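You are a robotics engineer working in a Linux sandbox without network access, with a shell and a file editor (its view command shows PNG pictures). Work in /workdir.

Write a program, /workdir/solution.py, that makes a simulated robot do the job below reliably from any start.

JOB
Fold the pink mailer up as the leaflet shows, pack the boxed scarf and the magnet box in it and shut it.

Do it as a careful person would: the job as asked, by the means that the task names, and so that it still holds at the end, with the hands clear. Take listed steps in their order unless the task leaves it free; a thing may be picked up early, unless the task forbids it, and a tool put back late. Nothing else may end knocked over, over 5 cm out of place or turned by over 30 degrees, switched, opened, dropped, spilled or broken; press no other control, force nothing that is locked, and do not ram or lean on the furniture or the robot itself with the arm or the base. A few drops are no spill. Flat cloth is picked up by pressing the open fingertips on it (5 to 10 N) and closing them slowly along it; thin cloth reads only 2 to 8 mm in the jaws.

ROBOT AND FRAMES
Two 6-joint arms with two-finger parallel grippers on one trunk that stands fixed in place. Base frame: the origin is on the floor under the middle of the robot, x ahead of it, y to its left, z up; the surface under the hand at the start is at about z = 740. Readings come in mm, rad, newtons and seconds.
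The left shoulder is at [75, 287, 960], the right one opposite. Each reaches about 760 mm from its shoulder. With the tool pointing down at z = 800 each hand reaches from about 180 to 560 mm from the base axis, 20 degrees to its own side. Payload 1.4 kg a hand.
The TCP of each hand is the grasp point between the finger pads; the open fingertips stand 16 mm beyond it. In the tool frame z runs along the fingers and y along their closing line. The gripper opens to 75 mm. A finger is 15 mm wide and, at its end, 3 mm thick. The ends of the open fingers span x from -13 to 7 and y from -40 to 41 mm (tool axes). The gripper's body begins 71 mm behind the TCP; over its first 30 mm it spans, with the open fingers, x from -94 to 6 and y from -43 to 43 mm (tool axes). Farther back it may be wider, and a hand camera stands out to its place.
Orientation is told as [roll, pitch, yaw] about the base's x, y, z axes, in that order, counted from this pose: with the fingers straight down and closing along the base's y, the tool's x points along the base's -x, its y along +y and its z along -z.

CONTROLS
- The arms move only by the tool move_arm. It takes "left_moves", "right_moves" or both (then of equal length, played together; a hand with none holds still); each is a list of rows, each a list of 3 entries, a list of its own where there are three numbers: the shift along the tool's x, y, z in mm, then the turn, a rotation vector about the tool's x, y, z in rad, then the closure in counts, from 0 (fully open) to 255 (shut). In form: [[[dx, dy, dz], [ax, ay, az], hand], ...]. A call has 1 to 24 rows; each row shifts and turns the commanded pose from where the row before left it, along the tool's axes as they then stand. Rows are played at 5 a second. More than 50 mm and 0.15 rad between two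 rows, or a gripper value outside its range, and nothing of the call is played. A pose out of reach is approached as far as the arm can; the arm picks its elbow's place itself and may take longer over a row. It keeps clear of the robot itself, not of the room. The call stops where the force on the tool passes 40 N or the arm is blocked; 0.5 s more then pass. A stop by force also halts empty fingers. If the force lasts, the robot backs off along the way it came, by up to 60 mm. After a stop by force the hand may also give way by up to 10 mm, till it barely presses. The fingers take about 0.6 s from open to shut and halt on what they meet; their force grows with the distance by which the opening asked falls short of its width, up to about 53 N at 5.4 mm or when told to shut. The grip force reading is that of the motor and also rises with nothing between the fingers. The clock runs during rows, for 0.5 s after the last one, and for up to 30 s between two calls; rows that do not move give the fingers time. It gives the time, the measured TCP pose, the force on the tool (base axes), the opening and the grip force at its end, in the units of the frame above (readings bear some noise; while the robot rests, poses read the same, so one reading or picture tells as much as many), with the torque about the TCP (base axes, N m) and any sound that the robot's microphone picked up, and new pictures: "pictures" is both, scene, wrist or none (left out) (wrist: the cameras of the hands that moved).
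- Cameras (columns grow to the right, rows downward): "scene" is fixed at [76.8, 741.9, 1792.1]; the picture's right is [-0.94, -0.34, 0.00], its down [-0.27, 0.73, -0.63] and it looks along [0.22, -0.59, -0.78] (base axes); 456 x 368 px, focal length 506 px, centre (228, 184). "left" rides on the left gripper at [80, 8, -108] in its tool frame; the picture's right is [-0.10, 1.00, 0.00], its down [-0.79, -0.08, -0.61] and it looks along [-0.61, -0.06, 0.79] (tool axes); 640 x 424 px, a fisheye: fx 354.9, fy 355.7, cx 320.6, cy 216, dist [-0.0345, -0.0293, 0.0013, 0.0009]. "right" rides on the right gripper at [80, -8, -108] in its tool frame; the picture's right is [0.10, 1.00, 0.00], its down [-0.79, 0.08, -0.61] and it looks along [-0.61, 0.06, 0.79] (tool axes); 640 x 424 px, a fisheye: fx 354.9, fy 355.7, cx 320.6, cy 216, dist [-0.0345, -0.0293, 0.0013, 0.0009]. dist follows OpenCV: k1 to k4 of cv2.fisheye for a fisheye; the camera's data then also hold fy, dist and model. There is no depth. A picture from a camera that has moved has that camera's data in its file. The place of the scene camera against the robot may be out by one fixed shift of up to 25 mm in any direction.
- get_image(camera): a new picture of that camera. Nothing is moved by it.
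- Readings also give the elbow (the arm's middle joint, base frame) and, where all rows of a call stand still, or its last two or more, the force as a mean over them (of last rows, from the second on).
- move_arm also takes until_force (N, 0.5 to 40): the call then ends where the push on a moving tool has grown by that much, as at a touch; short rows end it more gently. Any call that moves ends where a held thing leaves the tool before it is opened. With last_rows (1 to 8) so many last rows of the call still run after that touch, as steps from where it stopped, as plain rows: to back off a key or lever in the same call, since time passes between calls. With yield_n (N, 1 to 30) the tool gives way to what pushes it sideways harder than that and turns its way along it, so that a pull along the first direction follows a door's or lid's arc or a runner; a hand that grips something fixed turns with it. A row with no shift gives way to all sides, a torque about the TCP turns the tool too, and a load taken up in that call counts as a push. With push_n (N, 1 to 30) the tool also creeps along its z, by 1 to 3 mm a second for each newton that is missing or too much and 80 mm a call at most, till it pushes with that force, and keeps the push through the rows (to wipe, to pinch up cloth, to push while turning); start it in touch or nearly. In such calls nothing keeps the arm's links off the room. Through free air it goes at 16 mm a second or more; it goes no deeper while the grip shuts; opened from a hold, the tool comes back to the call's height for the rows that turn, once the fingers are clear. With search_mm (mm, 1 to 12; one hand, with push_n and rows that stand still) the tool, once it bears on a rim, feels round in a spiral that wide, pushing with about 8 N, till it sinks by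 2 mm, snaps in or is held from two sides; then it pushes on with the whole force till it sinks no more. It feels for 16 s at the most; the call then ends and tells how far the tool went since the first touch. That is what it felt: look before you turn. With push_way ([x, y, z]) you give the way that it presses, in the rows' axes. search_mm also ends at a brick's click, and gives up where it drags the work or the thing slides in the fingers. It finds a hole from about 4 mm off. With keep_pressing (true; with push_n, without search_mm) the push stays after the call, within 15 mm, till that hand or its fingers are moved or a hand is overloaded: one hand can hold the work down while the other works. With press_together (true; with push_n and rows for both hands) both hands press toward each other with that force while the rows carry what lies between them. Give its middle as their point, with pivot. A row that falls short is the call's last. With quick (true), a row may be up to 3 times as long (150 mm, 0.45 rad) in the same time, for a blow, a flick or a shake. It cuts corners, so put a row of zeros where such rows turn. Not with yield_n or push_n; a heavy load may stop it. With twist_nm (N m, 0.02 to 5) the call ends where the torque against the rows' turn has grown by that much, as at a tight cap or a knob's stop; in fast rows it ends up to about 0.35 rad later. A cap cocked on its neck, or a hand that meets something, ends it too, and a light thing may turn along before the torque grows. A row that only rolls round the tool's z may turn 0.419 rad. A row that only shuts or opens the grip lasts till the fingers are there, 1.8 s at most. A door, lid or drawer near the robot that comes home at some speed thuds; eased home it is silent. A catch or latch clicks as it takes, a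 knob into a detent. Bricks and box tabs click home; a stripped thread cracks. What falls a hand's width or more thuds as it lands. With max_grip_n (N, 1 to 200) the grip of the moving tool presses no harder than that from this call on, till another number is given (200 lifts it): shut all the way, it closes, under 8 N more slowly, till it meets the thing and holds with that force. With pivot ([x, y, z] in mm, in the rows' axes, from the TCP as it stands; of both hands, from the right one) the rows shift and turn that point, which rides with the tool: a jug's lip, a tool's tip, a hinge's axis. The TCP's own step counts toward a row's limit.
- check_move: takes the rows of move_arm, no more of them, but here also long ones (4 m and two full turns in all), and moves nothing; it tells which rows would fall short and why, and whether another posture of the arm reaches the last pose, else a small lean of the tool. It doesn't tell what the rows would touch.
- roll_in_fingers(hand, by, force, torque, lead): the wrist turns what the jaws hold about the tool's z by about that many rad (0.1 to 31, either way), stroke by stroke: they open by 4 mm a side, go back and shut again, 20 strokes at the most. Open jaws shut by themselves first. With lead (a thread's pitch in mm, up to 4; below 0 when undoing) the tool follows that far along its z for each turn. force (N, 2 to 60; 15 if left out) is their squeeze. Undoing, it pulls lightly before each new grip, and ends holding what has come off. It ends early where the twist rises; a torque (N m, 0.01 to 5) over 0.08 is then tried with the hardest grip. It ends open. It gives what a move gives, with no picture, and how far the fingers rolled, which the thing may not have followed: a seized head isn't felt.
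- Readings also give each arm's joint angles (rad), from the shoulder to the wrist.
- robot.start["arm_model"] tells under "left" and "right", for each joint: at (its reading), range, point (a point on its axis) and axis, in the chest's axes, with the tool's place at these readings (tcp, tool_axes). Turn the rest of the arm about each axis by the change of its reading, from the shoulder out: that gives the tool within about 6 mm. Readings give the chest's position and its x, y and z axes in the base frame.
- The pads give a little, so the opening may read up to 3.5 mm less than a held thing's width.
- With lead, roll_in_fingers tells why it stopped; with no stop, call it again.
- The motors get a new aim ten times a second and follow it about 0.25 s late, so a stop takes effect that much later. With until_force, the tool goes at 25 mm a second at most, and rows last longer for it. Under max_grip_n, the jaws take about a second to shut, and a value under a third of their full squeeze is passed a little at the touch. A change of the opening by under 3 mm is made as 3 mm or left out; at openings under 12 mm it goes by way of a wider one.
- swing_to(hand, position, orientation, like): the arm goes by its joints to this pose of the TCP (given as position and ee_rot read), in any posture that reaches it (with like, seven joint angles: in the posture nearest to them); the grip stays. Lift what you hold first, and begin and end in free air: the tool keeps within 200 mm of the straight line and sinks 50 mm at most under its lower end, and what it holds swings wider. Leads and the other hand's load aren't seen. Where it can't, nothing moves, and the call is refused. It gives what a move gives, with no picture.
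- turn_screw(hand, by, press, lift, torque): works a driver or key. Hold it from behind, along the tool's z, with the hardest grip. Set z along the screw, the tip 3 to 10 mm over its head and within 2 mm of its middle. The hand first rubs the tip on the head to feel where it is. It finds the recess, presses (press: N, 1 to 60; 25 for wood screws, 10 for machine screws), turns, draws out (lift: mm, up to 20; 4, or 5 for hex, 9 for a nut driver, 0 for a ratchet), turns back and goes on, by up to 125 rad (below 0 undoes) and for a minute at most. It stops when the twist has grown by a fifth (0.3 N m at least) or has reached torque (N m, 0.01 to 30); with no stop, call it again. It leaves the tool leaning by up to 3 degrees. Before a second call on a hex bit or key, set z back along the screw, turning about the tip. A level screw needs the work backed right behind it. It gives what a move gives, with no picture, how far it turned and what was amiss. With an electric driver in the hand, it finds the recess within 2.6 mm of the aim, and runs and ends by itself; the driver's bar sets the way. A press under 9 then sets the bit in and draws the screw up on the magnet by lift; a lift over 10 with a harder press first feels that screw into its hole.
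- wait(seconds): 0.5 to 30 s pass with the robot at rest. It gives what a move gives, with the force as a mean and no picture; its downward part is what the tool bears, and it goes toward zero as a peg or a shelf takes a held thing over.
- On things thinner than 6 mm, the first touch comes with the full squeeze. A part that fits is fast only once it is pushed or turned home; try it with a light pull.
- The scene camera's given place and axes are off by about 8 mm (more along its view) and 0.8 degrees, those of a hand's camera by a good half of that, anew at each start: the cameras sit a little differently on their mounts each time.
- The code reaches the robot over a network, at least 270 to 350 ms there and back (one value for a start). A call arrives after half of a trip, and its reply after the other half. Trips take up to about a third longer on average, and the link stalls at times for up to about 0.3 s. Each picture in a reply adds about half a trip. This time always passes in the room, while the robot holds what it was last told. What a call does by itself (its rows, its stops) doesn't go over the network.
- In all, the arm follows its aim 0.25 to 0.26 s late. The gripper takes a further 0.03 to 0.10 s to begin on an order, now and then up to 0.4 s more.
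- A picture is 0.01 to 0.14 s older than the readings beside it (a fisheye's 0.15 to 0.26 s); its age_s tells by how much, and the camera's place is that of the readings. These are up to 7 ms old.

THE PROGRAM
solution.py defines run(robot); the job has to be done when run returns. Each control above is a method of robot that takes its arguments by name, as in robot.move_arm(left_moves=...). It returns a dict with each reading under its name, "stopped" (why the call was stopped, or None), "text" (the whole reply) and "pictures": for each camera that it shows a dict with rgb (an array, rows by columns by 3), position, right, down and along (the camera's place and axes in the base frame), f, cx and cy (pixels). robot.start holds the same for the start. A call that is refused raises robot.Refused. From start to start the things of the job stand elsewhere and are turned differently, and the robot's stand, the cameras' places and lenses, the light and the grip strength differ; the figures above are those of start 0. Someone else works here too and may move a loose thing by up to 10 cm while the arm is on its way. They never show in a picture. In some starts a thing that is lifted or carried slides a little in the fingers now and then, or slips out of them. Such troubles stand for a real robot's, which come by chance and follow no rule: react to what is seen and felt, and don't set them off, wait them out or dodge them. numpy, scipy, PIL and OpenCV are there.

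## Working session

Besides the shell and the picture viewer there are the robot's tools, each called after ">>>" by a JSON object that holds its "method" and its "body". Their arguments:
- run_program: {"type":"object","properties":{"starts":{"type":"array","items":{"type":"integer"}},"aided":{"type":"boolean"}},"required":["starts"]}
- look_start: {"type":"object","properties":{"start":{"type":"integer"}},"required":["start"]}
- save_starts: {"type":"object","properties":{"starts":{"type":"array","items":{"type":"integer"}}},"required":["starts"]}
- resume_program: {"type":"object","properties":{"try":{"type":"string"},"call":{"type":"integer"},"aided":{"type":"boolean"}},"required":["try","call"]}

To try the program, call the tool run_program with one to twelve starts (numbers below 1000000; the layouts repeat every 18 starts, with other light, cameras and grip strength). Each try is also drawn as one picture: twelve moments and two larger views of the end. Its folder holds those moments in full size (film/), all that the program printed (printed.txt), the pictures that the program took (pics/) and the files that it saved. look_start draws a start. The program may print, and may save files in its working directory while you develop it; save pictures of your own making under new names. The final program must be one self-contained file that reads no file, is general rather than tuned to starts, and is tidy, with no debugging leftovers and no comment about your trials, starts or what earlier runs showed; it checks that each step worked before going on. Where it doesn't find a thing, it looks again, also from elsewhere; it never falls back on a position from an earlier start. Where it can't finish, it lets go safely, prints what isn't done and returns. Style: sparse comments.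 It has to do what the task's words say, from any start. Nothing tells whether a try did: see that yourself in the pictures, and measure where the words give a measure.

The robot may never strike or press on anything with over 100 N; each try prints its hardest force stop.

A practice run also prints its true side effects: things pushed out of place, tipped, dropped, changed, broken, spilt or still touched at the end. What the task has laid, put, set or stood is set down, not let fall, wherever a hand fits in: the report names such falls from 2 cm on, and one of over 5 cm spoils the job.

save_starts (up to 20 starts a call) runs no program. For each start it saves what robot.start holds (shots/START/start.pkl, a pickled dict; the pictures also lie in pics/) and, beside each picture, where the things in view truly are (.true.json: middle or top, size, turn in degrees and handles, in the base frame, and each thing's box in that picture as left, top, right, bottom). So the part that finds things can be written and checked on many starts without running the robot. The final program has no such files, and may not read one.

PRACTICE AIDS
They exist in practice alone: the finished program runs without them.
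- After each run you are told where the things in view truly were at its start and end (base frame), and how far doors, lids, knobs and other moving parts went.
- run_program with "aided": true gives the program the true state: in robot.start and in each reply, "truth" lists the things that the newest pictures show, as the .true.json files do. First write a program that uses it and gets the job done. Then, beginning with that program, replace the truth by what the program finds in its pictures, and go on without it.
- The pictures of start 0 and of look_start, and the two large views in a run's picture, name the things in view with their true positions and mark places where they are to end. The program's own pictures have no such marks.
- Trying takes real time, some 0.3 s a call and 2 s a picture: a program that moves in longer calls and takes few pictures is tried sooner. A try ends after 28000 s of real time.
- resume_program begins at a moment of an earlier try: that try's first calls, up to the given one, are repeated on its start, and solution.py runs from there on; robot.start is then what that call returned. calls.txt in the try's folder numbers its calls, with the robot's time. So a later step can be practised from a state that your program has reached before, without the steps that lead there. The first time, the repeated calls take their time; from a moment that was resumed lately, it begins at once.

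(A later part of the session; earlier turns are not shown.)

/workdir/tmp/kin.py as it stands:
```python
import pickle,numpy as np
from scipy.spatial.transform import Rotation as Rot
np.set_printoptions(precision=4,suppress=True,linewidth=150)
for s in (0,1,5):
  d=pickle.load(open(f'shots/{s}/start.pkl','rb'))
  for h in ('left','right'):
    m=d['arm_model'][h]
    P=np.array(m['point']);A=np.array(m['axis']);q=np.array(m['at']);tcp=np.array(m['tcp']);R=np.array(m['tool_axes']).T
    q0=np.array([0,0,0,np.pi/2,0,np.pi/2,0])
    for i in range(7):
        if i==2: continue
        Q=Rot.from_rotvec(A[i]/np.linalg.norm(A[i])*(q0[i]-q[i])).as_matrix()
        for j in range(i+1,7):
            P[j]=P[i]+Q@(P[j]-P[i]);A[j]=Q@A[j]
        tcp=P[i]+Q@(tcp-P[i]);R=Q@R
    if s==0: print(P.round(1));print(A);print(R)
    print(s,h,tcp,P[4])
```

View /workdir/tmp/a.png

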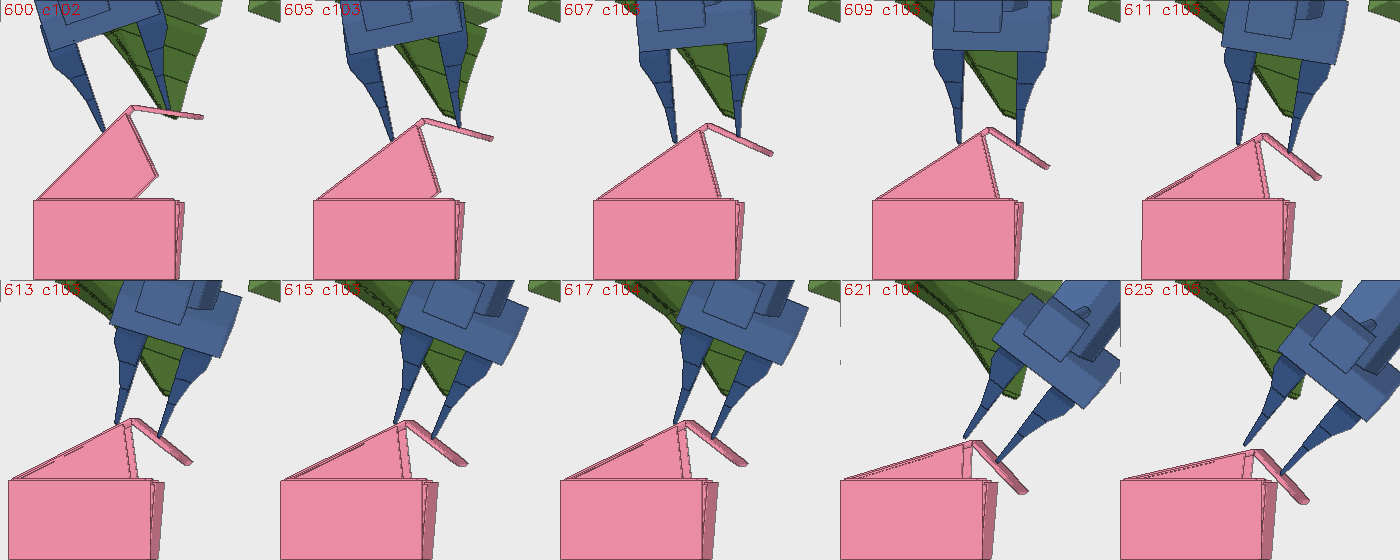

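```bash
cd /workdir && wc -l dev/*.py && cat dev/model.py && cat dev/kin.py
```

```text
    63 dev/base1.py
    33 dev/cam.py
    54 dev/clear.py
   117 dev/dev.py
    47 dev/exp.py
   313 dev/eye.py
     6 dev/film.py
    13 dev/hdr.py
     4 dev/ids.py
   546 dev/job.py
    93 dev/kin.py
    55 dev/model.py
     8 dev/off.py
    14 dev/rep.py
   233 dev/rig.py
    13 dev/sheet.py
   207 dev/sim.py
    85 dev/track0.py
     9 dev/try.py
    29 dev/var.py
    25 dev/x1.py
    64 dev/x2.py
    80 dev/x3.py
    89 dev/x4.py
    65 dev/x5.py
    70 dev/x6.py
    28 dev/x7.py
    47 dev/x8.py
    30 dev/x9.py
  2440 total


# The mailer's die line in its own frame: origin under the middle of the floor panel, x toward the lid.
CARD = 2.7
TABLE = 740.0
WALL_X, WALL_Y, WALL_H, TOP_W, INNER_H = 54.0, 88.0, 61.3, 7.0, 58.4
EAR_Y, WING_Y, LID_L, TUCK_L = 85.3, 77.5, 104.4, 54.3


def die_line():
    """name: (parent, point on the crease, crease axis, outline); a third number 1 starts a cut edge."""
    notch = [(-114.3 + 10.5 * math.sin(a), -10.5 * math.cos(a), 1) for a in np.linspace(0, math.pi, 7)]
    corner = [(259, 71.6, 1), (266.5, 67.3, 1), (272, 61, 1), (274, 55, 1)]
    panels = {
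        'floor': (None, (0, 0), (1, 0), [(-54, -88, 0), (54, -88, 0), (54, 88, 0), (-54, 88, 0)]),
        'front': ('floor', (-54, 0), (0, 1),
                  [(-54, -85.3, 0), (-54, 85.3, 0), (-114.3, 85.3, 1)] + notch[::-1] + [(-114.3, -85.3, 0)]),
        'back': ('floor', (54, 0), (0, -1), [(54, -85.3, 0), (115.3, -85.3, 0), (115.3, 85.3, 0), (54, 85.3, 0)]),
        'lid': ('back', (115.3, 0), (0, -1), [(115.3, -77.5, 0), (219.7, -77.5, 0), (219.7, 77.5, 0), (115.3, 77.5, 0)]),
        'tuck': ('lid', (219.7, 0), (0, -1),
                 [(219.7, -72.3, 1)] + [(x, -y, c) for x, y, c in corner] + corner[::-1] + [(219.7, 72.3, 0)])}
    half = {
        'fear': ('front', 85.3, [(-57, 85.3, 1), (-57, 130.5, 1), (-61, 134.5, 1), (-96.5, 134.5, 1), (-110.8, 110, 1),
                                 (-112.5, 85.3, 0)]),
        'bear': ('back', 85.3, [(57, 85.3, 1), (57, 130.5, 1), (61, 134.5, 1), (97.2, 134.5, 1), (111.3, 110, 1),
                                (112.8, 85.3, 0)]),
        'outer': ('floor', 88, [(-55.3, 88, 1), (-55.3, 149.3, 0), (55.3, 149.3, 1), (55.3, 88, 0)]),
        'top': ('outer', 149.3, [(-51.4, 149.3, 1), (-51.1, 156.3, 0), (51.1, 156.3, 1), (51.4, 149.3, 0)]),
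        'inner': ('top', 156.3, [(-51.1, 156.3, 1), (-48.3, 214.7, 1), (-39, 214.7, 0), (-17, 214.7, 1), (17, 214.7, 0),
                                 (39, 214.7, 1), (48.3, 214.7, 1), (51.1, 156.3, 0)]),
        'wing': ('lid', 77.5, [(117.3, 77.5, 0), (119.7, 88.3, 1), (125.2, 98.6, 1), (136, 110.5, 1), (149.4, 121, 1),
                               (161.8, 128.7, 1), (194.5, 128.7, 1), (212.6, 77.5, 0)])}
    for s in (1, -1):
        for name, (parent, y, outline) in half.items():
            panels[part(name, s)] = (part(parent, s) if parent in half else parent, (0, s * y), (s, 0),
                                     [(a, s * b, c) for a, b, c in outline])
    return panels


def part(name, s):
    return name + ('L' if s > 0 else 'R')


PANELS = die_line()
CREASES = [n for n in PANELS if n != 'floor']


def fold(angles):
    """Each panel's move from the flat blank to these crease angles (degrees)."""
    out = {'floor': np.eye(4)}
    for name in CREASES:
        parent, at, axis, _ = PANELS[name]
        R, p = rm(vec(*axis, 0) * math.radians(angles.get(name, 0))), vec(*at, CARD / 2)
        out[name] = out[parent] @ frame(R, p - R @ p)
    return out
import math
import re
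import numpy as np
import cv2
from scipy.optimize import least_squares
from scipy.spatial.transform import Rotation as Rot

R0 = np.diag([-1.0, 1.0, -1.0])
SIDE = {'left': 1, 'right': -1}
LIMITS = np.array([[-2.583, 3.019], [-1.536, 2.059], [0.035, 3.054],
                   [-1.536, 1.536], [0.035, 3.107], [-2.059, 2.059]])
FORE, FORE_UP = math.hypot(245, 60), math.atan2(60, 245)


def vec(*a):
    return np.array(a, float)


def unit(v):
    return np.asarray(v, float) / np.linalg.norm(v)


def rm(v):
    return cv2.Rodrigues(np.asarray(v, float))[0]


def rv(R):
    return Rot.from_matrix(R).as_rotvec()


def rx(deg):
    return rm([math.radians(deg), 0, 0])


def ry(deg):
    return rm([0, math.radians(deg), 0])


def rz(deg):
    return rm([0, 0, math.radians(deg)])


def frame(R=np.eye(3), p=(0, 0, 0)):
    T = np.eye(4)
    T[:3, :3], T[:3, 3] = R, p
    return T


def inv(T):
    return frame(T[:3, :3].T, -T[:3, :3].T @ T[:3, 3])


def apply(T, pts):
    return np.asarray(pts, float) @ T[:3, :3].T + T[:3, 3]


def links(hand, q):
    """Shoulder, elbow, wrist and wrist-centre points and the tool's pose at these joint angles."""
    s = SIDE[hand]
    R = rm([0, 0, -s * q[0]])
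    shoulder = vec(60, 300 * s, 960) + R @ [20, 0, 0]
    R = R @ rm([0, q[1], 0])
    elbow = shoulder + R @ [0, 0, 264]
    R = R @ rm([0, q[2] - math.pi / 2, 0])
    wrist = elbow + R @ [245, 0, 60]
    R = R @ rm([0, q[3], 0])
    centre = wrist + R @ [74, 0, 0]
    R = R @ rm([0, 0, s * (q[4] - math.pi / 2)]) @ rm([-s * q[5], 0, 0]) @ ry(90)
    return shoulder, elbow, wrist, centre, frame(R, centre + R @ [44, 0, 166.3])


def joints(hand, T):
    """Joint angles for a tool pose and their least distance from a limit (below 0: out of reach)."""
    s = SIDE[hand]
    R = T[:3, :3]
    w = T[:3, 3] - R @ [44, 0, 166.3] - [60, 300 * s, 960]
    az = math.atan2(w[1], w[0])
    L = rm([0, 0, -az]) @ R
    z = L[:, 2]
    pitch = math.atan2(-z[2], z[0])
    yaw = math.asin(np.clip(z[1], -1, 1))
    x = (rm([0, pitch, 0]) @ rm([0, 0, yaw])).T @ L[:, 0]
    roll = math.atan2(x[1], -x[2])
    r = math.hypot(w[0], w[1]) - 20 - 74 * math.cos(pitch)
    h = w[2] + 74 * math.sin(pitch)
    d = math.hypot(r, h)
    c = (d * d - 264 ** 2 - FORE ** 2) / (2 * 264 * FORE)
    bend = math.acos(np.clip(c, -1, 1))
    q1 = math.atan2(r, h) - math.atan2(FORE * math.sin(bend), 264 + FORE * math.cos(bend))
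    q2 = bend + FORE_UP
    q = vec(-s * az, q1, q2, pitch - q1 - q2 + math.pi / 2, math.pi / 2 + s * yaw, -s * roll)
    slack = min((q - LIMITS[:, 0]).min(), (LIMITS[:, 1] - q).min(), (508 - d) / 100)
    return q, slack
```

```bash
cd /workdir && cat dev/rig.py
```

```text
TIP = vec(3, 0, 14.5)
UP = vec(0, 0, 1)
TRUNK = vec(-60, -430, 835), vec(175, 430, 890)
MIRROR = np.diag([1.0, -1.0, 1.0, 1.0])


class Trouble(Exception):
    pass


def cs(deg):
    return math.cos(math.radians(deg)), math.sin(math.radians(deg))


def tool(point, z, x, at=TIP):
    z = unit(z)
    x = unit(x - z * (z @ x))
    R = np.c_[x, np.cross(z, x), z]
    return frame(R, np.asarray(point, float) - R @ at)


def pose(point, ahead, inward, camera, at=TIP):
    """The tool with its point `at` here, the fingers tipped ahead and inward, the camera on this bearing."""
    z = vec(math.tan(math.radians(ahead)), -math.tan(math.radians(inward)), -1)
    return tool(point, z, vec(*cs(camera), 0), at)


def shifted(T, by):
    return frame(T[:3, :3], T[:3, 3] + by)


def between(A, B, step, turn=0.12):
    w, d = rv(A[:3, :3].T @ B[:3, :3]), B[:3, 3] - A[:3, 3]
    n = max(1, math.ceil(np.linalg.norm(d) / step), math.ceil(np.linalg.norm(w) / turn))
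    return [frame(A[:3, :3] @ rm(w * k / n), A[:3, 3] + d * k / n) for k in range(1, n + 1)]


def closure(opening):
    return int(round(255 * (1 - min(max(opening, 0), 75) / 75)))


class Arm:
    """Poses are in the mailer's frame, mirrored for the right arm so that +y is the arm's own side."""

    def __init__(self, rig, name):
        self.rig, self.name, self.s = rig, name, SIDE[name]
        self.offset = np.zeros(6)
        self.sag = np.zeros(6)
        self.lens = None
        self.seen = False
        self.aim = self.read()
        self.grip = closure(self.opening)

    @property
    def opening(self):
        return self.rig.last[self.name + '_opening']

    @property
    def other(self):
        return self.rig.right if self.s > 0 else self.rig.left

    def angle(self, name):
        return self.rig.angles[name if name in PANELS else part(name, self.s)]

    def own(self, T):
        return T if self.s > 0 else MIRROR @ T @ MIRROR

    def read(self):
        last = self.rig.last
        return frame(Rot.from_euler('xyz', last[self.name + '_ee_rot']).as_matrix() @ R0, last[self.name + '_position'])

    def q(self):
        return joints(self.name, self.read())[0]

    def in_base(self):
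        return links(self.name, self.q() + self.offset)[-1]

    def pose(self):
        return self.own(inv(self.rig.mailer) @ self.in_base())

    def tip(self, at=TIP):
        return apply(self.pose(), at)

    def solve(self, T):
        return joints(self.name, self.rig.mailer @ self.own(T))[0] - self.offset

    def slack(self, T):
        U = self.rig.mailer @ self.own(T)
        V = links(self.name, self.solve(T))[-1]
        camera = apply(V, [80, 8 * self.s, -117])
        gap = np.linalg.norm(camera - np.clip(camera, *TRUNK)) - 40
        return min(joints(self.name, U)[1], joints(self.name, V)[1], gap / 150)

    def within_reach(self, T):
        """T itself, or T leaned a little about the fingertip where the arm would pass a limit or meet the trunk."""
        tip = apply(T, TIP)

        def lean(w):
            return frame(rm(w), tip - rm(w) @ tip) @ T
        for _ in range(14):
            slack = self.slack(T)
            if slack > 0.015:
                return T
            T = lean(0.018 * unit([self.slack(lean(w)) - slack + 1e-9 for w in np.eye(3) * .004]))
        raise Trouble(f'the {self.name} arm does not reach {tip.round()}')

    def route(self, poses, step):
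        out, A = [], self.aim
        for T in map(self.within_reach, poses):
            q = np.clip(self.solve(T) + self.sag, LIMITS[:, 0] + .01, LIMITS[:, 1] - .01)
            B = links(self.name, q)[-1]
            leg = between(A, B, step)
            if min(joints(self.name, U)[1] for U in leg) < 0:
                q0, leg = joints(self.name, A)[0], [A]
                for t in np.linspace(0, 1, 2 + int(abs(q - q0).max() / .08))[1:]:
                    leg += between(leg[-1], links(self.name, q0 + t * (q - q0))[-1], step)
                leg = leg[1:]
            out.append(leg)
            A = B
        return out

    def go(self, *poses, **how):
        return self.rig.go({self: poses}, **how)

    def settle(self, T, tries=2, near=1.2, **how):
        """Come to rest at T, making up for sag and friction."""
        T = self.within_reach(T)
        self.go(T, still=2, **how)
        for _ in range(tries):
            if np.linalg.norm(self.tip() - apply(T, TIP)) < near:
                break
            self.sag = np.clip(self.sag + 0.9 * (self.solve(T) - self.q()), -.06, .06)
            self.go(T, still=2)

    def set_grip(self, opening, rows=2, **how):
        self.grip = closure(opening)
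        return self.rig.play({self: [(self.aim, self.grip)] * rows}, **how)

    def press(self, force, by=(0, 0, 0), rows=6, **how):
        """Push on what lies below with this force while sliding by so much."""
        return self.rig.press({self: self.rig.mailer[:3, :3] @ (vec(1, self.s, 1) * by)}, force, rows, **how)

    def level(self, by):
        """Pressing lets the robot's own aim creep down; take its height from the readings again."""
        self.aim = shifted(self.aim, UP * (self.read()[2, 3] + by - self.aim[2, 3]))

    def rise(self, by):
        self.sag, start = np.zeros(6), self.read()[2, 3]
        for _ in range(4):
            path = between(self.aim, shifted(self.aim, UP * by), 12)
            self.rig.play({self: [(T, self.grip) for T in path + path[-1:]]})
            if self.read()[2, 3] > start + 5:
                break
        self.level(1)


class Rig:
    def __init__(self, robot):
        self.robot, self.last = robot, robot.start
        self.mailer = np.eye(4)
        self.angles = dict.fromkeys(CREASES, 0.0)
        self.left, self.right = Arm(self, 'left'), Arm(self, 'right')
        self.arms = (self.left, self.right)
        self.heard = ''
        self.drift = 2

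    def go(self, targets, step=30, opening=None, still=0, **how):
        """Take each arm through its poses; opening is one number or one for each pose."""
        legs = {arm: arm.route(poses, step) for arm, poses in targets.items()}
        paths = {}
        for arm, route in legs.items():
            grips = [arm.grip] * len(route) if opening is None else \
                [closure(o) for o in np.broadcast_to(opening, len(route))]
            paths[arm], before = [], arm.grip
            for leg, grip in zip(route, grips):
                paths[arm] += [(T, round(before + (grip - before) * (k + 1) / len(leg))) for k, T in enumerate(leg)]
                before = grip
        n = max(map(len, paths.values())) + still
        return self.play({arm: p + p[-1:] * (n - len(p)) for arm, p in paths.items()}, **how)

    def set_grips(self, opening, rows=3, **how):
        return self.play({arm: [(arm.aim, closure(opening))] * rows for arm in self.arms}, **how)

    def press(self, shifts, force, rows, **how):
        self.drift = 12
        way = sum(arm.in_base()[:3, :3].T @ -UP for arm in shifts) / len(shifts)
        paths = {arm: [(shifted(arm.aim, by * (k + 1) / rows), arm.grip) for k in range(rows)] for arm, by in shifts.items()}
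        return self.play(paths, push_n=force, push_way=unit(way).tolist(), **how)

    def play(self, paths, **how):
        """Send the rows; False if the robot cut them short."""
        n, first = len(next(iter(paths.values()))), 0
        while first < n:
            rows = {}
            for arm, path in paths.items():
                rows[arm.name + '_moves'] = moves = []
                for T, grip in path[first:first + 24]:
                    T = between(arm.aim, T, 48, .145)[0]
                    d = inv(arm.aim) @ T
                    moves.append([d[:3, 3].tolist(), rv(d[:3, :3]).tolist(), int(grip)])
                    arm.aim, arm.grip = T, grip
            self.last = self.robot.move_arm(**rows, pictures='none', **how)
            text = self.last['text']
            self.heard += ' '.join(line for line in text.split('\n') if line.startswith(('heard', 'sound')))
            short = bool(self.last['stopped']) or 'out of reach' in text or 'would meet' in text
            for arm in paths:
                if short:
                    arm.aim = arm.read()
                elif 'push_n' in how:
                    arm.level(-how['push_n'] / 3)
            slipped = re.search(r'stopped in row (\d+).*left the tool', text)
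            if short and not slipped:
                return False
            first += int(slipped[1]) if slipped else 24
        return True

    def fuse(self, arm, hand):
        """Share what a picture told of the hand's place between the mailer's place and the arm's offsets."""
        M, q = self.mailer, arm.q()
        loose = np.radians(vec(.3, .5, .5, .9, .9, .9) if arm.seen else vec(2, 2, 2, 3, 3, 3))

        def place(x):
            return M @ frame(rz(x[2]), [x[0], x[1], 0])

        def misfit(x):
            offset = joints(arm.name, place(x) @ hand)[0] - q
            return np.r_[(offset - arm.offset) / loose, offset / .08, x / (self.drift * vec(1, 1, .35))]

        self.mailer = place(least_squares(misfit, np.zeros(3), diff_step=None).x)
        arm.offset = joints(arm.name, self.mailer @ hand)[0] - q
        arm.seen, self.drift = True, 3
```

```bash
cd /workdir && cat dev/job.py
```

```text
WORK_X = 408
CARRY_LEAN = 12
FINE = False


def span(a, b, step):
    return np.linspace(a, b, 1 + max(1, math.ceil(abs(b - a) / step)))


def along(table, t):
    """The columns of a table of rows, interpolated at t on its first column."""
    table = np.array(table, float)
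    return [np.interp(t, table[:, 0], column) for column in table.T[1:]]


def wall_axes(end, wall, ear=0):
    """Up a wall (end: -1 front, 1 back), out along its ear, and the ear's inward normal."""
    (c, s), (C, S) = cs(wall), cs(ear)
    inward, side = vec(-end * s, 0, c), vec(0, 1, 0)
    return vec(end * c, 0, s), C * side + S * inward, C * inward - S * side


def ear_point(end, wall, ear, up, out, off=0):
    u, d, n = wall_axes(end, wall, ear)
    return vec(WALL_X * end, EAR_Y, CARD / 2) + up * u + out * d - off * n


def ear_pinch(end, table, wall, camera_up=False, opening=0):
    """The tool on an ear; the table's rows are wall angle, ear angle, slant of the fingers, up and out."""
    ear, slant, up, out = along(table, wall)
    u, d, _ = wall_axes(end, wall, ear)
    c, s = cs(slant)
    return tool(ear_point(end, wall, ear, up, out), -(c * d + s * u), (c * u - s * d) * (1 if camera_up else -1),
                TIP + [0, max(0, opening / 2 - 2), 0])


BACK_ARC = [(0, 42, -5, 38, 23), (20, 42, 10, 38, 23), (58, 38, 28, 38, 24), (80, 15, 29, 39, 24),
            (100, -15, 29, 39, 24), (130, -24, 29, 39, 24), (158, -35, 29, 39, 24)]
FRONT_LIFT = [(0, 42, 0, 38, 16), (30, 42, 18, 39, 16), (70, 28, 42, 41, 16), (95, 12, 46, 42, 16)]
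FRONT_ARC = [(50, 20, 32, 38, 14), (70, 15, 32, 38, 14), (95, -10, 32, 38, 14), (130, -22, 32, 38, 14),
             (165, -38, 32, 37, 14)]
EAR_LIFT = [(6, 0), (14, 1), (24, 5), (32, 9.5), (38, 15)]
SIDE_LIFT = [(6, 0), (14, 0), (34, -2), (48, 2), (58, 8), (70, 16), (82, 27)]
# ear angle, then the tool's ahead, inward and camera bearing
SWEEP = {-1: [(-25, 25, 34, 247), (20, 25, 27, 245), (60, 20, 26, 243), (100, 10, 26, 240), (150, -11, 28, 249)],
         1: [(-50, -2, 28, 208), (20, -2, 30, 232), (50, 13, 36, 240), (100, 25, 42, 243), (150, 35, 44, 246)]}
# the inner fingertip's x, y and z, the tool's ahead and inward lean and the opening
ROLL = [(-13, 199, 7, 27, 38, 0), (-13, 192, 20, 27, 38, 0), (-13, 181, 41, 27, 38, 0), (-13, 163, 63, 27, 38, 14),
        (-13, 141, 79, 27, 36, 40), (-13, 119, 89, 27, 34, 64), (-13, 96, 94, 27, 32, 64), (-13, 76, 91, 27, 32, 64),
        (-13, 62, 83, 27, 32, 64), (-13, 53, 71, 27, 30, 64), (-13, 50, 57, 27, 24, 62), (-13, 53, 44, 27, 16, 54),
        (-13, 60, 32, 27, 12, 42), (-9, 62, 21, 30, 6, 36), (-6, 65, 13, 31, 0, 30)]
PINCH = [(-6, 70, 15, 31, 0, 22), (-6, 75, 18, 31, 0, 14), (-6, 80, 22, 31, 0, 8)]
ITEMS = {'boxed scarf': (120, 54, 18), 'magnet box': (72, 46, 16)}


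def astride(x, y, z, ahead=27, inward=0, opening=0):
    return pose((x, y, z), ahead, inward, 180, TIP - [0, opening / 2, 0])


def flap(name, back, lid, angle):
    """A flap of the lid as a frame: origin on its crease, x along the lid, y outward, z into the box."""
    F = fold({'back': back, 'lid': lid, name: angle})[name]
    origin = {'wingL': (115.3, WING_Y), 'tuck': (219.7, 0), 'lid': (115.3, 0)}[name]
    return F @ frame(p=[*origin, CARD / 2])


def flap_pinch(F, x, y, slant):
    c, s = cs(slant)
    return F @ tool((x, y, 0), vec(-c, -s, 0), vec(-s, c, 0))


class Job(Rig):
    def picture(self, arm):
        return View(self.robot.get_image(camera=arm.name)['pictures'][arm.name])

    def survey(self):
        self.mailer = frame(p=(WORK_X, 0, TABLE))
        views = [View(picture) for picture in self.robot.start['pictures'].values()]
        move, _ = seek([Shade(view, inv(self.mailer) @ view.pose) for view in views], self.angles, 210, (-24, 0, 24))
        self.mailer = self.mailer @ move
        self.calibrate()

    def calibrate(self):
        over = pose((-30, 110, 110), 10, 15, 180)
        shots = {arm: [] for arm in self.arms}
        for opening in (75, 0):
            self.go({arm: [over] for arm in self.arms}, opening=opening, still=4)
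            for arm in self.arms:
                shots[arm].append((self.picture(arm), arm.opening))
        for arm in self.arms:
            arm.lens = find_lens(arm.s, shots[arm])
            self.look(arm)

    def park(self, *arms):
        self.go({arm: [pose((-50, 220, 130), 10, 20, 150)] for arm in arms})

    def hold(self, arm, x, y, ahead, inward, camera, force=20, short=0):
        """Press the floor down; short keeps the wrist in front of the upright lid on the way there."""
        def at(z, short=0):
            return pose((x - short, y, z), ahead, inward, camera)
        arm.go(shifted(at(105, short), (-15, 40, 0)), at(80, short), at(20, short), at(20), opening=0, still=2)
        self.look(arm)
        arm.settle(at(9), tries=1, near=2)
        for less in (0, 3, 6):
            arm.press(5, rows=4)
            if arm.press(force - less, rows=6, keep_pressing=True):
                return
        raise Trouble('the mailer could not be held down')

    def unhold(self, arm):
        arm.rise(20)
        T = arm.pose()
        arm.go(shifted(T, (-10, 10, 70)), shifted(T, (-25, 90, 95)))
        self.park(arm)

    def pry(self, arm, x, edge, lift, ahead, preload, opening=75):
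        """Lift a flap off the table by the friction of one finger pad on its cut edge; lift has rows of up, inward."""
        def at(gap, z):
            return pose((x, edge + gap, z), ahead, 7, 188, vec(7, opening / 2, 14.5))
        arm.go(at(25, 85), at(10, 60), at(7, 13), opening=opening, still=2)
        self.look(arm)
        arm.settle(at(4, 4), tries=1)
        arm.press(7, rows=5)
        self.note(arm, 'down', False)
        arm.press(3, by=(0, -preload, 0), rows=5)
        self.note(arm, 'preloaded', False)
        inward, top = self.mailer[:3, 1] * -arm.s, lift[-1][0]
        path = [shifted(arm.aim, inward * along(lift, up)[0] + UP * up) for up in span(6, top, 3.5)]
        self.play({arm: [(T, arm.grip) for T in path + path[-1:]]})
        self.note(arm, 'pried')
        arm.sag = np.zeros(6)
        arm.go(at(14, top + 2), still=1)
        arm.level(0)
        self.look(arm)

    def pry_ear(self, arm, end):
        for preload in (20, 26, 32):
            self.pry(arm, end * 80, 134.5, EAR_LIFT, 18 if end > 0 else 5, preload)
            if arm.angle('bear' if end > 0 else 'fear') > 10:
                return
        raise Trouble('an ear would not lift off the table')

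    def take_ear(self, arm, at):
        T = at(0, 36)
        arm.go(shifted(T, (0, 62, 40)), opening=36)
        arm.settle(shifted(T, (0, 45, -3)), 1)
        self.look(arm)
        low = UP * (4 - apply(T, TIP + [0, 16, 0])[2])
        arm.settle(shifted(T, low + (0, 36, 0)), 1)
        arm.go(shifted(T, low + (0, 12, 0)), shifted(T, (0, -2, -1)), step=8, still=1)
        arm.go(*[at(0, o) for o in (29, 22, 15, 8)], opening=(29, 22, 15, 8), still=1)
        arm.set_grip(0, rows=4, max_grip_n=25)
        self.note(arm, 'grip')

    def turn(self, arm, at, *stops):
        for a, b in zip(stops, stops[1:]):
            arm.go(*[at(t) for t in span(a, b, 4)[1:]], still=1)
            self.note(arm, f'turn {b}')

    def let_go(self, arm, T):
        self.drift = 15
        arm.set_grip(26, max_grip_n=200)
        arm.go(shifted(T, -T[:3, 2] * 50 + (0, 10, 0)), still=1)
        self.look(arm)
        arm.go(shifted(T, -T[:3, 2] * 70 + (-15, 35, 20)))

    def push_blank(self, end, x):
        """Both hands push on the side panels' edges at this end till the mailer's middle is at x, square."""
        def at(gap, z):
            return pose((end * (49.7 + gap), 186, z), 0, 33, 90)
        self.go({arm: [shifted(at(12, 70), (0, 25, 0)), at(12, 16)] for arm in self.arms}, opening=0, still=2)
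        for arm in self.arms:
            self.look(arm)
            arm.settle(at(12, 5), tries=1, near=2)
        goal = frame(p=[x, self.mailer[1, 3], TABLE])
        way = {arm: goal @ arm.own(at(1.5, 0)) for arm in self.arms}
        self.press({arm: np.zeros(3) for arm in self.arms}, 2, rows=4)
        for gain in (1, 1.2):
            by = {arm: (apply(way[arm], TIP) - apply(arm.in_base(), TIP)) * [gain, 0, 0] for arm in self.arms}
            self.press(by, 2, rows=3 + int(max(abs(b[0]) for b in by.values()) / 8))
        self.press({arm: vec(end * 16, 0, 0) for arm in self.arms}, 1, rows=3)
        self.mailer = goal
        for arm in self.arms:
            arm.rise(15)
        self.go({arm: [shifted(at(15, 70), (0, 25, 0))] for arm in self.arms}, still=1)
        for arm in self.arms:
            self.look(arm)

    def square(self, nearer_only=False):
        x, yaw = self.mailer[0, 3], math.degrees(math.asin(self.mailer[1, 0]))
        ahead = 186 * abs(cs(yaw)[1])
        if x > WORK_X + 12 or abs(yaw) > 5:
            self.push_blank(1, min(WORK_X, x - ahead))
        if self.mailer[0, 3] < WORK_X - 12 and not nearer_only:
            self.push_blank(-1, WORK_X)

    def worker(self):
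        return self.left if self.mailer[1, 3] < 5 else self.right

    def back_wall(self):
        arm = self.worker()
        self.park(arm)
        self.hold(arm.other, -8, 42, 18, 20, 90)
        self.pry_ear(arm, 1)

        def at(wall, opening=0):
            tilt, yaw = along([(60, 0, 0), (80, 2, 0), (105, 2, 0), (125, 0, 4), (155, 0, 12)], wall)
            return frame(rz(yaw) @ rx(tilt), UP * 1.5 * tilt) @ ear_pinch(1, BACK_ARC, wall, False, opening)
        self.take_ear(arm, at)
        self.turn(arm, at, 0, 40, 65)
        arm.set_grip(0, max_grip_n=200)
        self.turn(arm, at, 65, 92)
        self.unhold(arm.other)
        self.mailer = frame(p=[WORK_X, self.mailer[1, 3], TABLE])
        arm.go(at(100), step=10)
        self.turn(arm, at, 100, 140, 162)
        self.robot.wait(seconds=10)
        self.turn(arm, at, 162, 97)
        self.let_go(arm, at(97))

    def front_wall(self):
        arm = self.worker()
        self.park(arm)
        self.hold(arm.other, 14, 52, 5, 25, 76, short=58)
        self.pry_ear(arm, -1)

        def at(wall, opening=0):
            return ear_pinch(-1, FRONT_LIFT, wall, True, opening)
        self.take_ear(arm, at)
        self.turn(arm, at, 0, 60, 96, 65)
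        self.let_go(arm, at(65))

    def front_over(self):
        arm = self.worker()

        def at(wall):
            return ear_pinch(-1, FRONT_ARC, wall)
        start = max(self.angles['front'], 50)
        T = at(start)
        arm.go(pose((-90, 170, 110), 10, 35, 150), shifted(T, -T[:3, 2] * 70), opening=34)
        arm.settle(shifted(T, -T[:3, 2] * 45), 1)
        self.look(arm)
        arm.go(T, step=10, still=1)
        arm.set_grip(0, rows=4, max_grip_n=200)
        self.turn(arm, at, start, 120, 157)
        self.robot.wait(seconds=10)
        self.turn(arm, at, 157, 97)
        self.let_go(arm, at(97))

    def hold_floor(self, arm):
        self.hold(arm, -14, 51, 9, 23, 91)

    def sweep_ear(self, arm, end):
        wall, ear = ('back', 'bear') if end > 0 else ('front', 'fear')

        def at(angle):
            lean = along([(0, self.angles[wall]), (40, 86), (100, 86), (160, 78)], angle)[0]
            return pose(ear_point(end, lean, angle, 19, 32, 4.5), *along(SWEEP[end], angle))
        for _ in range(3):
            if self.angles[wall] < 76:
                self.nudge(arm, end)
            first = min(arm.angle(ear), 0) - 30
            wide = shifted(at(first), (end * 8, 42, 8))
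            arm.go(pose((end * 25, 190, 110), 5, 28, 240), shifted(wide, (0, 20, 55)), wide, opening=0, still=2)
            self.look(arm)
            arm.settle(shifted(at(first), (end * 6, 26, 0)), tries=1, near=3)
            stops = (first, 20, 60, 110, 158) if FINE else (first, 158)
            for a, b in zip(stops, stops[1:]):
                arm.go(*[at(t) for t in span(a, b, 10)], step=12, still=2 if b < 150 else 10)
                self.note(arm, f'swept {b}')
            arm.go(*[at(a) for a in span(158, 60, 14)[1:]])
            arm.go(shifted(at(60), (0, 45, 30)), shifted(at(60), (-10 * end, 65, 75)), still=1)
            self.look(arm)
            if arm.angle(ear) > 66:
                return
        raise Trouble('an ear would not stay folded in')

    def nudge(self, arm, end):
        """Push a wall upright from outside, the back one by the lid's wing."""
        def at(angle):
            if end < 0:
                return pose(ear_point(-1, angle, 0, 42, -12, 4.5), 22, 25, 245)
            F = fold({**self.angles, 'back': angle, 'wingL': arm.angle('wing')})
            return pose(apply(F['wingL'], [176, 113, -3]), -3, 42, 95)
        first = self.angles['back'] - 10 if end > 0 else self.angles['front'] - 22
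        arm.go(pose((0, 200, 140), 5, 30, 170), shifted(at(first), (0, 55, 35)), at(first), opening=0, still=1)
        arm.go(*[at(a) for a in span(first, 97, 6)], step=10, still=1)
        self.note(arm, 'nudged')
        arm.go(*[at(a) for a in span(97, 68, 6)], shifted(at(68), (0, 55, 35)), step=15)
        arm.go(pose((0, 190, 120), 5, 30, 170), still=1)
        self.look(arm)

    def roll_side(self, arm):
        for preload in (26, 30, 26, 34):
            self.pry(arm, -6, 214.7, SIDE_LIFT, 22, preload, opening=56)
            if 2 * arm.angle('outer') + arm.angle('top') + arm.angle('inner') > 6:
                break
        else:
            raise Trouble('a side would not lift off the table')
        arm.go(astride(-13, 238, 60, 27, 25), astride(-13, 232, 16, 27, 38), opening=0, still=2)
        self.look(arm)
        arm.settle(astride(-13, 224, 7, 27, 38), 1)
        for rows in (ROLL[:8], ROLL[8:]):
            arm.go(*[astride(*row) for row in rows], opening=[row[-1] for row in rows], step=10, still=1)
            self.note(arm, 'roll')
        self.heard = ''
        arm.go(*[astride(*row) for row in PINCH], opening=[row[-1] for row in PINCH], step=2, still=2)
        self.note(arm, 'pinched')
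        for force in (12, 22, 27):
            arm.press(force, rows=6)
            self.note(arm, f'pressed {force}')
            if 'click' in self.heard:
                arm.press(14, rows=3, keep_pressing=True)
                return
        raise Trouble('a side did not latch')

    def take_wall(self, arm, x, ahead):
        def at(z, opening=34):
            return astride(x, 85 - opening / 2, z, ahead, 0, opening)
        for _ in range(3):
            arm.go(shifted(at(115), (-15, 40, 0)), at(84), opening=34, still=2)
            self.look(arm)
            arm.settle(at(76), 1)
            arm.go(at(46), step=15, still=1)
            arm.set_grip(0, rows=4, max_grip_n=30)
            self.note(arm, 'wall held')
            if 6 < arm.opening < 14:
                return
            self.leave_wall(arm)
        raise Trouble('a side wall could not be gripped')

    def leave_wall(self, arm):
        arm.set_grip(26, rows=3, max_grip_n=200)
        arm.rise(24)
        T = arm.pose()
        arm.go(shifted(T, (-8, 0, 80 - apply(T, TIP)[2])), step=15, still=1)

    def lean_lid(self, arm):
        """Bend the lid back, to make room for the wrists over the box."""
        def at(lid):
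            return pose(apply(flap('lid', 86, 0, lid), (80, 58, 3)), 46, 12, 170)
        self.leave_wall(arm)
        arm.go(*[at(a) for a in span(25, -44, 6)], opening=0, step=12, still=3)
        self.note(arm, 'lid leant')
        arm.go(at(-15), at(20), astride(-12, 85, 90, 31))

    def find(self, arm, name, around, reach):
        """The top of an item within reach of a point of the base frame, or None."""
        view = self.picture(arm)
        hidden = gripper_mask(view, arm.lens, arm.opening)
        U, quality = spot(view, arm.in_base() @ arm.lens, hidden, ITEMS[name], around, reach)
        return U if quality > .42 else None

    def search(self, name):
        arms = self.arms if name == 'boxed scarf' else self.arms[::-1]
        for x, y, camera in ((-95, 300, 180), (-30, 400, 130), (-120, 170, 180)):
            for arm in arms:
                arm.go(pose((x, y, 220), 15, 5, camera), opening=75, still=2)
                U = self.find(arm, name, apply(self.mailer, (30, 270 * arm.s, ITEMS[name][2])), 280)
                if U is not None:
                    return U
                self.park(arm)
        raise Trouble(f'the {name} is nowhere to be seen')

    def pick(self, name):
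        """Grip an item across its width and lift it a little; gives the arm, or None."""
        _, width, height = ITEMS[name]
        U = self.search(name)
        arm = self.left if apply(inv(self.mailer), U[:3, 3])[1] > 0 else self.right

        def at(up, out=0):
            V = arm.own(inv(self.mailer) @ U)
            bearing = (math.degrees(math.atan2(V[1, 0], V[0, 0])) - 35) % 180 + 35
            return frame(rz(bearing - 90), V[:3, 3]) @ pose((0, out, up - height), 0, CARRY_LEAN, 90)
        for up, out in ((105, 25), (44, 0), (44, 0), (44, 0), (44, 0)):
            arm.settle(at(up, out), 1, near=4, opening=75)
            before, U = U, self.find(arm, name, vec(*U[:2, 3], TABLE + height), 130)
            if U is None or not out and np.linalg.norm(U[:2, 3] - before[:2, 3]) < 9:
                break
        if U is not None:
            arm.settle(at(30), 1)
            arm.go(at(4), step=9, still=2)
            arm.set_grip(0, rows=4, max_grip_n=30)
            self.note(arm, 'gripped')
            if abs(arm.opening - width) < 5:
                arm.go(at(20), step=10, still=1)
                if abs(arm.opening - width) < 5:
                    return arm
            arm.set_grip(75, max_grip_n=200)
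        arm.rise(70)
        return None

    def place(self, arm, name, level):
        _, width, height = ITEMS[name]

        def at(up, y=0):
            return pose((2, y, up), 4, CARRY_LEAN, 90)
        if arm.tip()[1] > 200:
            arm.go(at(22, 200))
        arm.go(at(82, 185), at(82), still=2)
        self.look(arm)
        arm.settle(at(78), 1)
        if abs(arm.opening - width) < 5:
            arm.go(at(level + 9), step=14, still=1)
            arm.press(4, rows=5)
            self.note(arm, 'down')
        arm.set_grip(width + 7, rows=3, max_grip_n=200)
        arm.rise(12)
        arm.go(at(78), step=15, still=1)
        self.look(arm)
        U = self.find(arm, name, apply(self.mailer, (0, 0, level + height)), 50)
        arm.go(at(100, 150))
        self.park(arm)
        return U is not None

    def pack(self, name, level):
        for _ in range(5):
            arm = self.pick(name)
            if arm and self.place(arm, name, level):
                return
        raise Trouble(f'the {name} could not be packed')

    def centre(self):
        """Slide the box by one wall to where both hands reach its lid well."""
        arm = self.left if self.mailer[1, 3] > 0 else self.right
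        self.take_wall(arm, -6, 27)
        for self.mailer in between(self.mailer, frame(p=[WORK_X, 0, TABLE]), 70):
            arm.go(astride(-6, 85, 46, 27), step=12)
        arm.settle(astride(-6, 85, 46, 27), 1)
        self.drift = 15
        self.leave_wall(arm)
        self.look(arm)
        self.park(arm)

    def fold_wings(self):
        def at(back, lid, wing):
            return flap_pinch(flap('wingL', back, lid, wing), 62, 30, 48)
        back, lid = self.angles['back'], self.angles['lid']

        def first(arm, away=0):
            T = at(back, lid, arm.angle('wing'))
            T = frame(at(88, -3, max(arm.angle('wing'), -5))[:3, :3], T[:3, 3])
            return shifted(T, -T[:3, 2] * away)
        self.go({arm: [first(arm, 75), first(arm, 50)] for arm in self.arms}, opening=50, still=2)
        for arm in self.arms:
            self.look(arm)
        back, lid = self.angles['back'], self.angles['lid']
        self.go({arm: [first(arm)] for arm in self.arms}, step=12, still=1)
        self.set_grips(0, rows=5, max_grip_n=25)
        for a, b in ((0, 50), (50, 85), (85, 45)):
            self.go({arm: [at(89, np.interp(w, (0, 50), (-4, 8)), w) for w in span(a, b, 6)] for arm in self.arms}, still=1)
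            self.note(self.left, f'wings {b}')
        T = at(89, 8, 45)
        self.set_grips(30, max_grip_n=200)
        self.go({arm: [shifted(T, -T[:3, 2] * 55)] for arm in self.arms}, step=15, still=1)
        for arm in self.arms:
            self.look(arm)
        self.park(*self.arms)

    def fold_tuck(self):
        arm = self.worker()
        self.take_wall(arm.other, -30, 35)

        def at(lid, tuck):
            return flap_pinch(flap('tuck', self.angles['back'], lid, tuck), 24, 40, 35)
        T = at(self.angles['lid'], self.angles['tuck'])
        arm.go(shifted(T, -T[:3, 2] * 60 + (0, 40, -10)), shifted(T, -T[:3, 2] * 55), opening=50, still=2)
        self.look(arm)
        lid, first = self.angles['lid'], self.angles['tuck']
        arm.go(at(lid, first), step=12, still=1)
        arm.set_grip(0, rows=4, max_grip_n=200)
        arm.go(*[at(np.interp(t, (first, 60), (lid, -8)), t) for t in span(first, TUCK_FOLD, 6)], still=2)
        self.note(arm, 'tuck')
        arm.go(*[at(np.interp(t, (50, 90), (3, -8)), t) for t in span(TUCK_FOLD, 50, 6)], still=1)
        T = at(3, 50)
        arm.set_grip(36)
        arm.go(shifted(T, -T[:3, 2] * 55), step=15, still=1)
        self.look(arm)
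        self.park(arm)
        self.leave_wall(arm.other)

    def lower_lid(self):
        """Hold both wings in with the fingertips and draw the lid down by them."""
        def at(lid, wing):
            return pose(apply(flap('wingL', 89, lid, wing), (70, 30, -3)), 30, 30, 175)
        lid = self.angles['lid'] + self.angles['back'] - 89
        self.go({arm: [shifted(at(lid, 15), (0, 50, 20)), shifted(at(lid, 35), (0, 22, 0))] for arm in self.arms}, opening=0, still=2)
        for arm in self.arms:
            self.look(arm)
        lid = self.angles['lid'] + self.angles['back'] - 89
        for arm in self.arms:
            arm.settle(shifted(at(lid, 40), (0, 10, 0)), 1)
        self.go({arm: [at(lid, w) for w in span(45, 100, 8)] + [shifted(at(lid, 100), (0, -9, 0))] for arm in self.arms}, step=8, still=2)
        for arm in self.arms:
            self.note(arm, 'wings in')
        for a, b in ((lid, 30), (30, 62)):
            self.go({arm: [shifted(at(t, 100), (0, -9, -4)) for t in span(a, b, 4)] for arm in self.arms}, still=2)
            self.note(self.left, f'lid {b}')
        self.go({arm: [shifted(at(62, 90), (0, 30, 8)), shifted(at(62, 90), (-10, 70, 50))] for arm in self.arms}, step=15, still=1)
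        for arm in self.arms:
            self.look(arm)
        self.park(*self.arms)

    def shut_lid(self):
        """Straddle the fold between lid and tuck flap, squeeze the flap in, and press the lid down."""
        arm = self.worker()

        def on_lid(lid):
            return apply(flap('lid', 89, 0, lid), (LID_L - VEE, 15, -1.5))

        def far(lid, ahead, opening):
            return pose(on_lid(lid), ahead, 15, 90, TIP + [0, opening / 2, 0])

        def vee(lid, tuck):
            gap = on_lid(lid) - apply(flap('tuck', 89, lid, tuck), (VEE, 15, -1.5))
            opening = np.linalg.norm(gap)
            return far(lid, math.degrees(math.atan2(gap[2], gap[0])), opening), opening

        def follow(rows):
            poses, openings = zip(*[vee(*row) for row in rows])
            arm.go(*poses, opening=openings, step=10, still=2)
            self.note(arm, f'vee {rows[-1]}')
        T, opening = vee(self.angles['lid'] + self.angles['back'] - 89, self.angles['tuck'])
        arm.go(shifted(T, (-10, 90, 50)), shifted(T, UP * 35), opening=opening, still=2)
        self.look(arm)
        lid, first = self.angles['lid'] + self.angles['back'] - 89, self.angles['tuck']
        arm.settle(shifted(vee(lid, first)[0], UP * 9), 1)
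        low = max(lid + 7, 53)
        follow([(a, first + 5) for a in span(lid, low, 4)])
        follow([(low, t) for t in span(first + 5, SQUEEZE, 8)])
        follow([(a, SQUEEZE) for a in span(low, 72, 4)])
        arm.go(far(73, 25, 45), far(75, 15, 62), far(77, 10, 66), opening=(45, 62, 66), step=6, still=1)
        self.note(arm, 'opened')
        arm.go(*[far(a, 10, 66) for a in span(77, 88, 4)], still=1)
        arm.press(10, rows=8)
        self.note(arm, 'pressed')
        self.robot.wait(seconds=10)
        arm.rise(20)
        arm.go(shifted(far(90, 10, 66), (0, 0, 50)), shifted(far(90, 10, 66), (-20, 90, 70)), still=1)
        self.look(arm)
        self.park(arm)


VEE, SQUEEZE, TUCK_FOLD = 28, 122, 104
```

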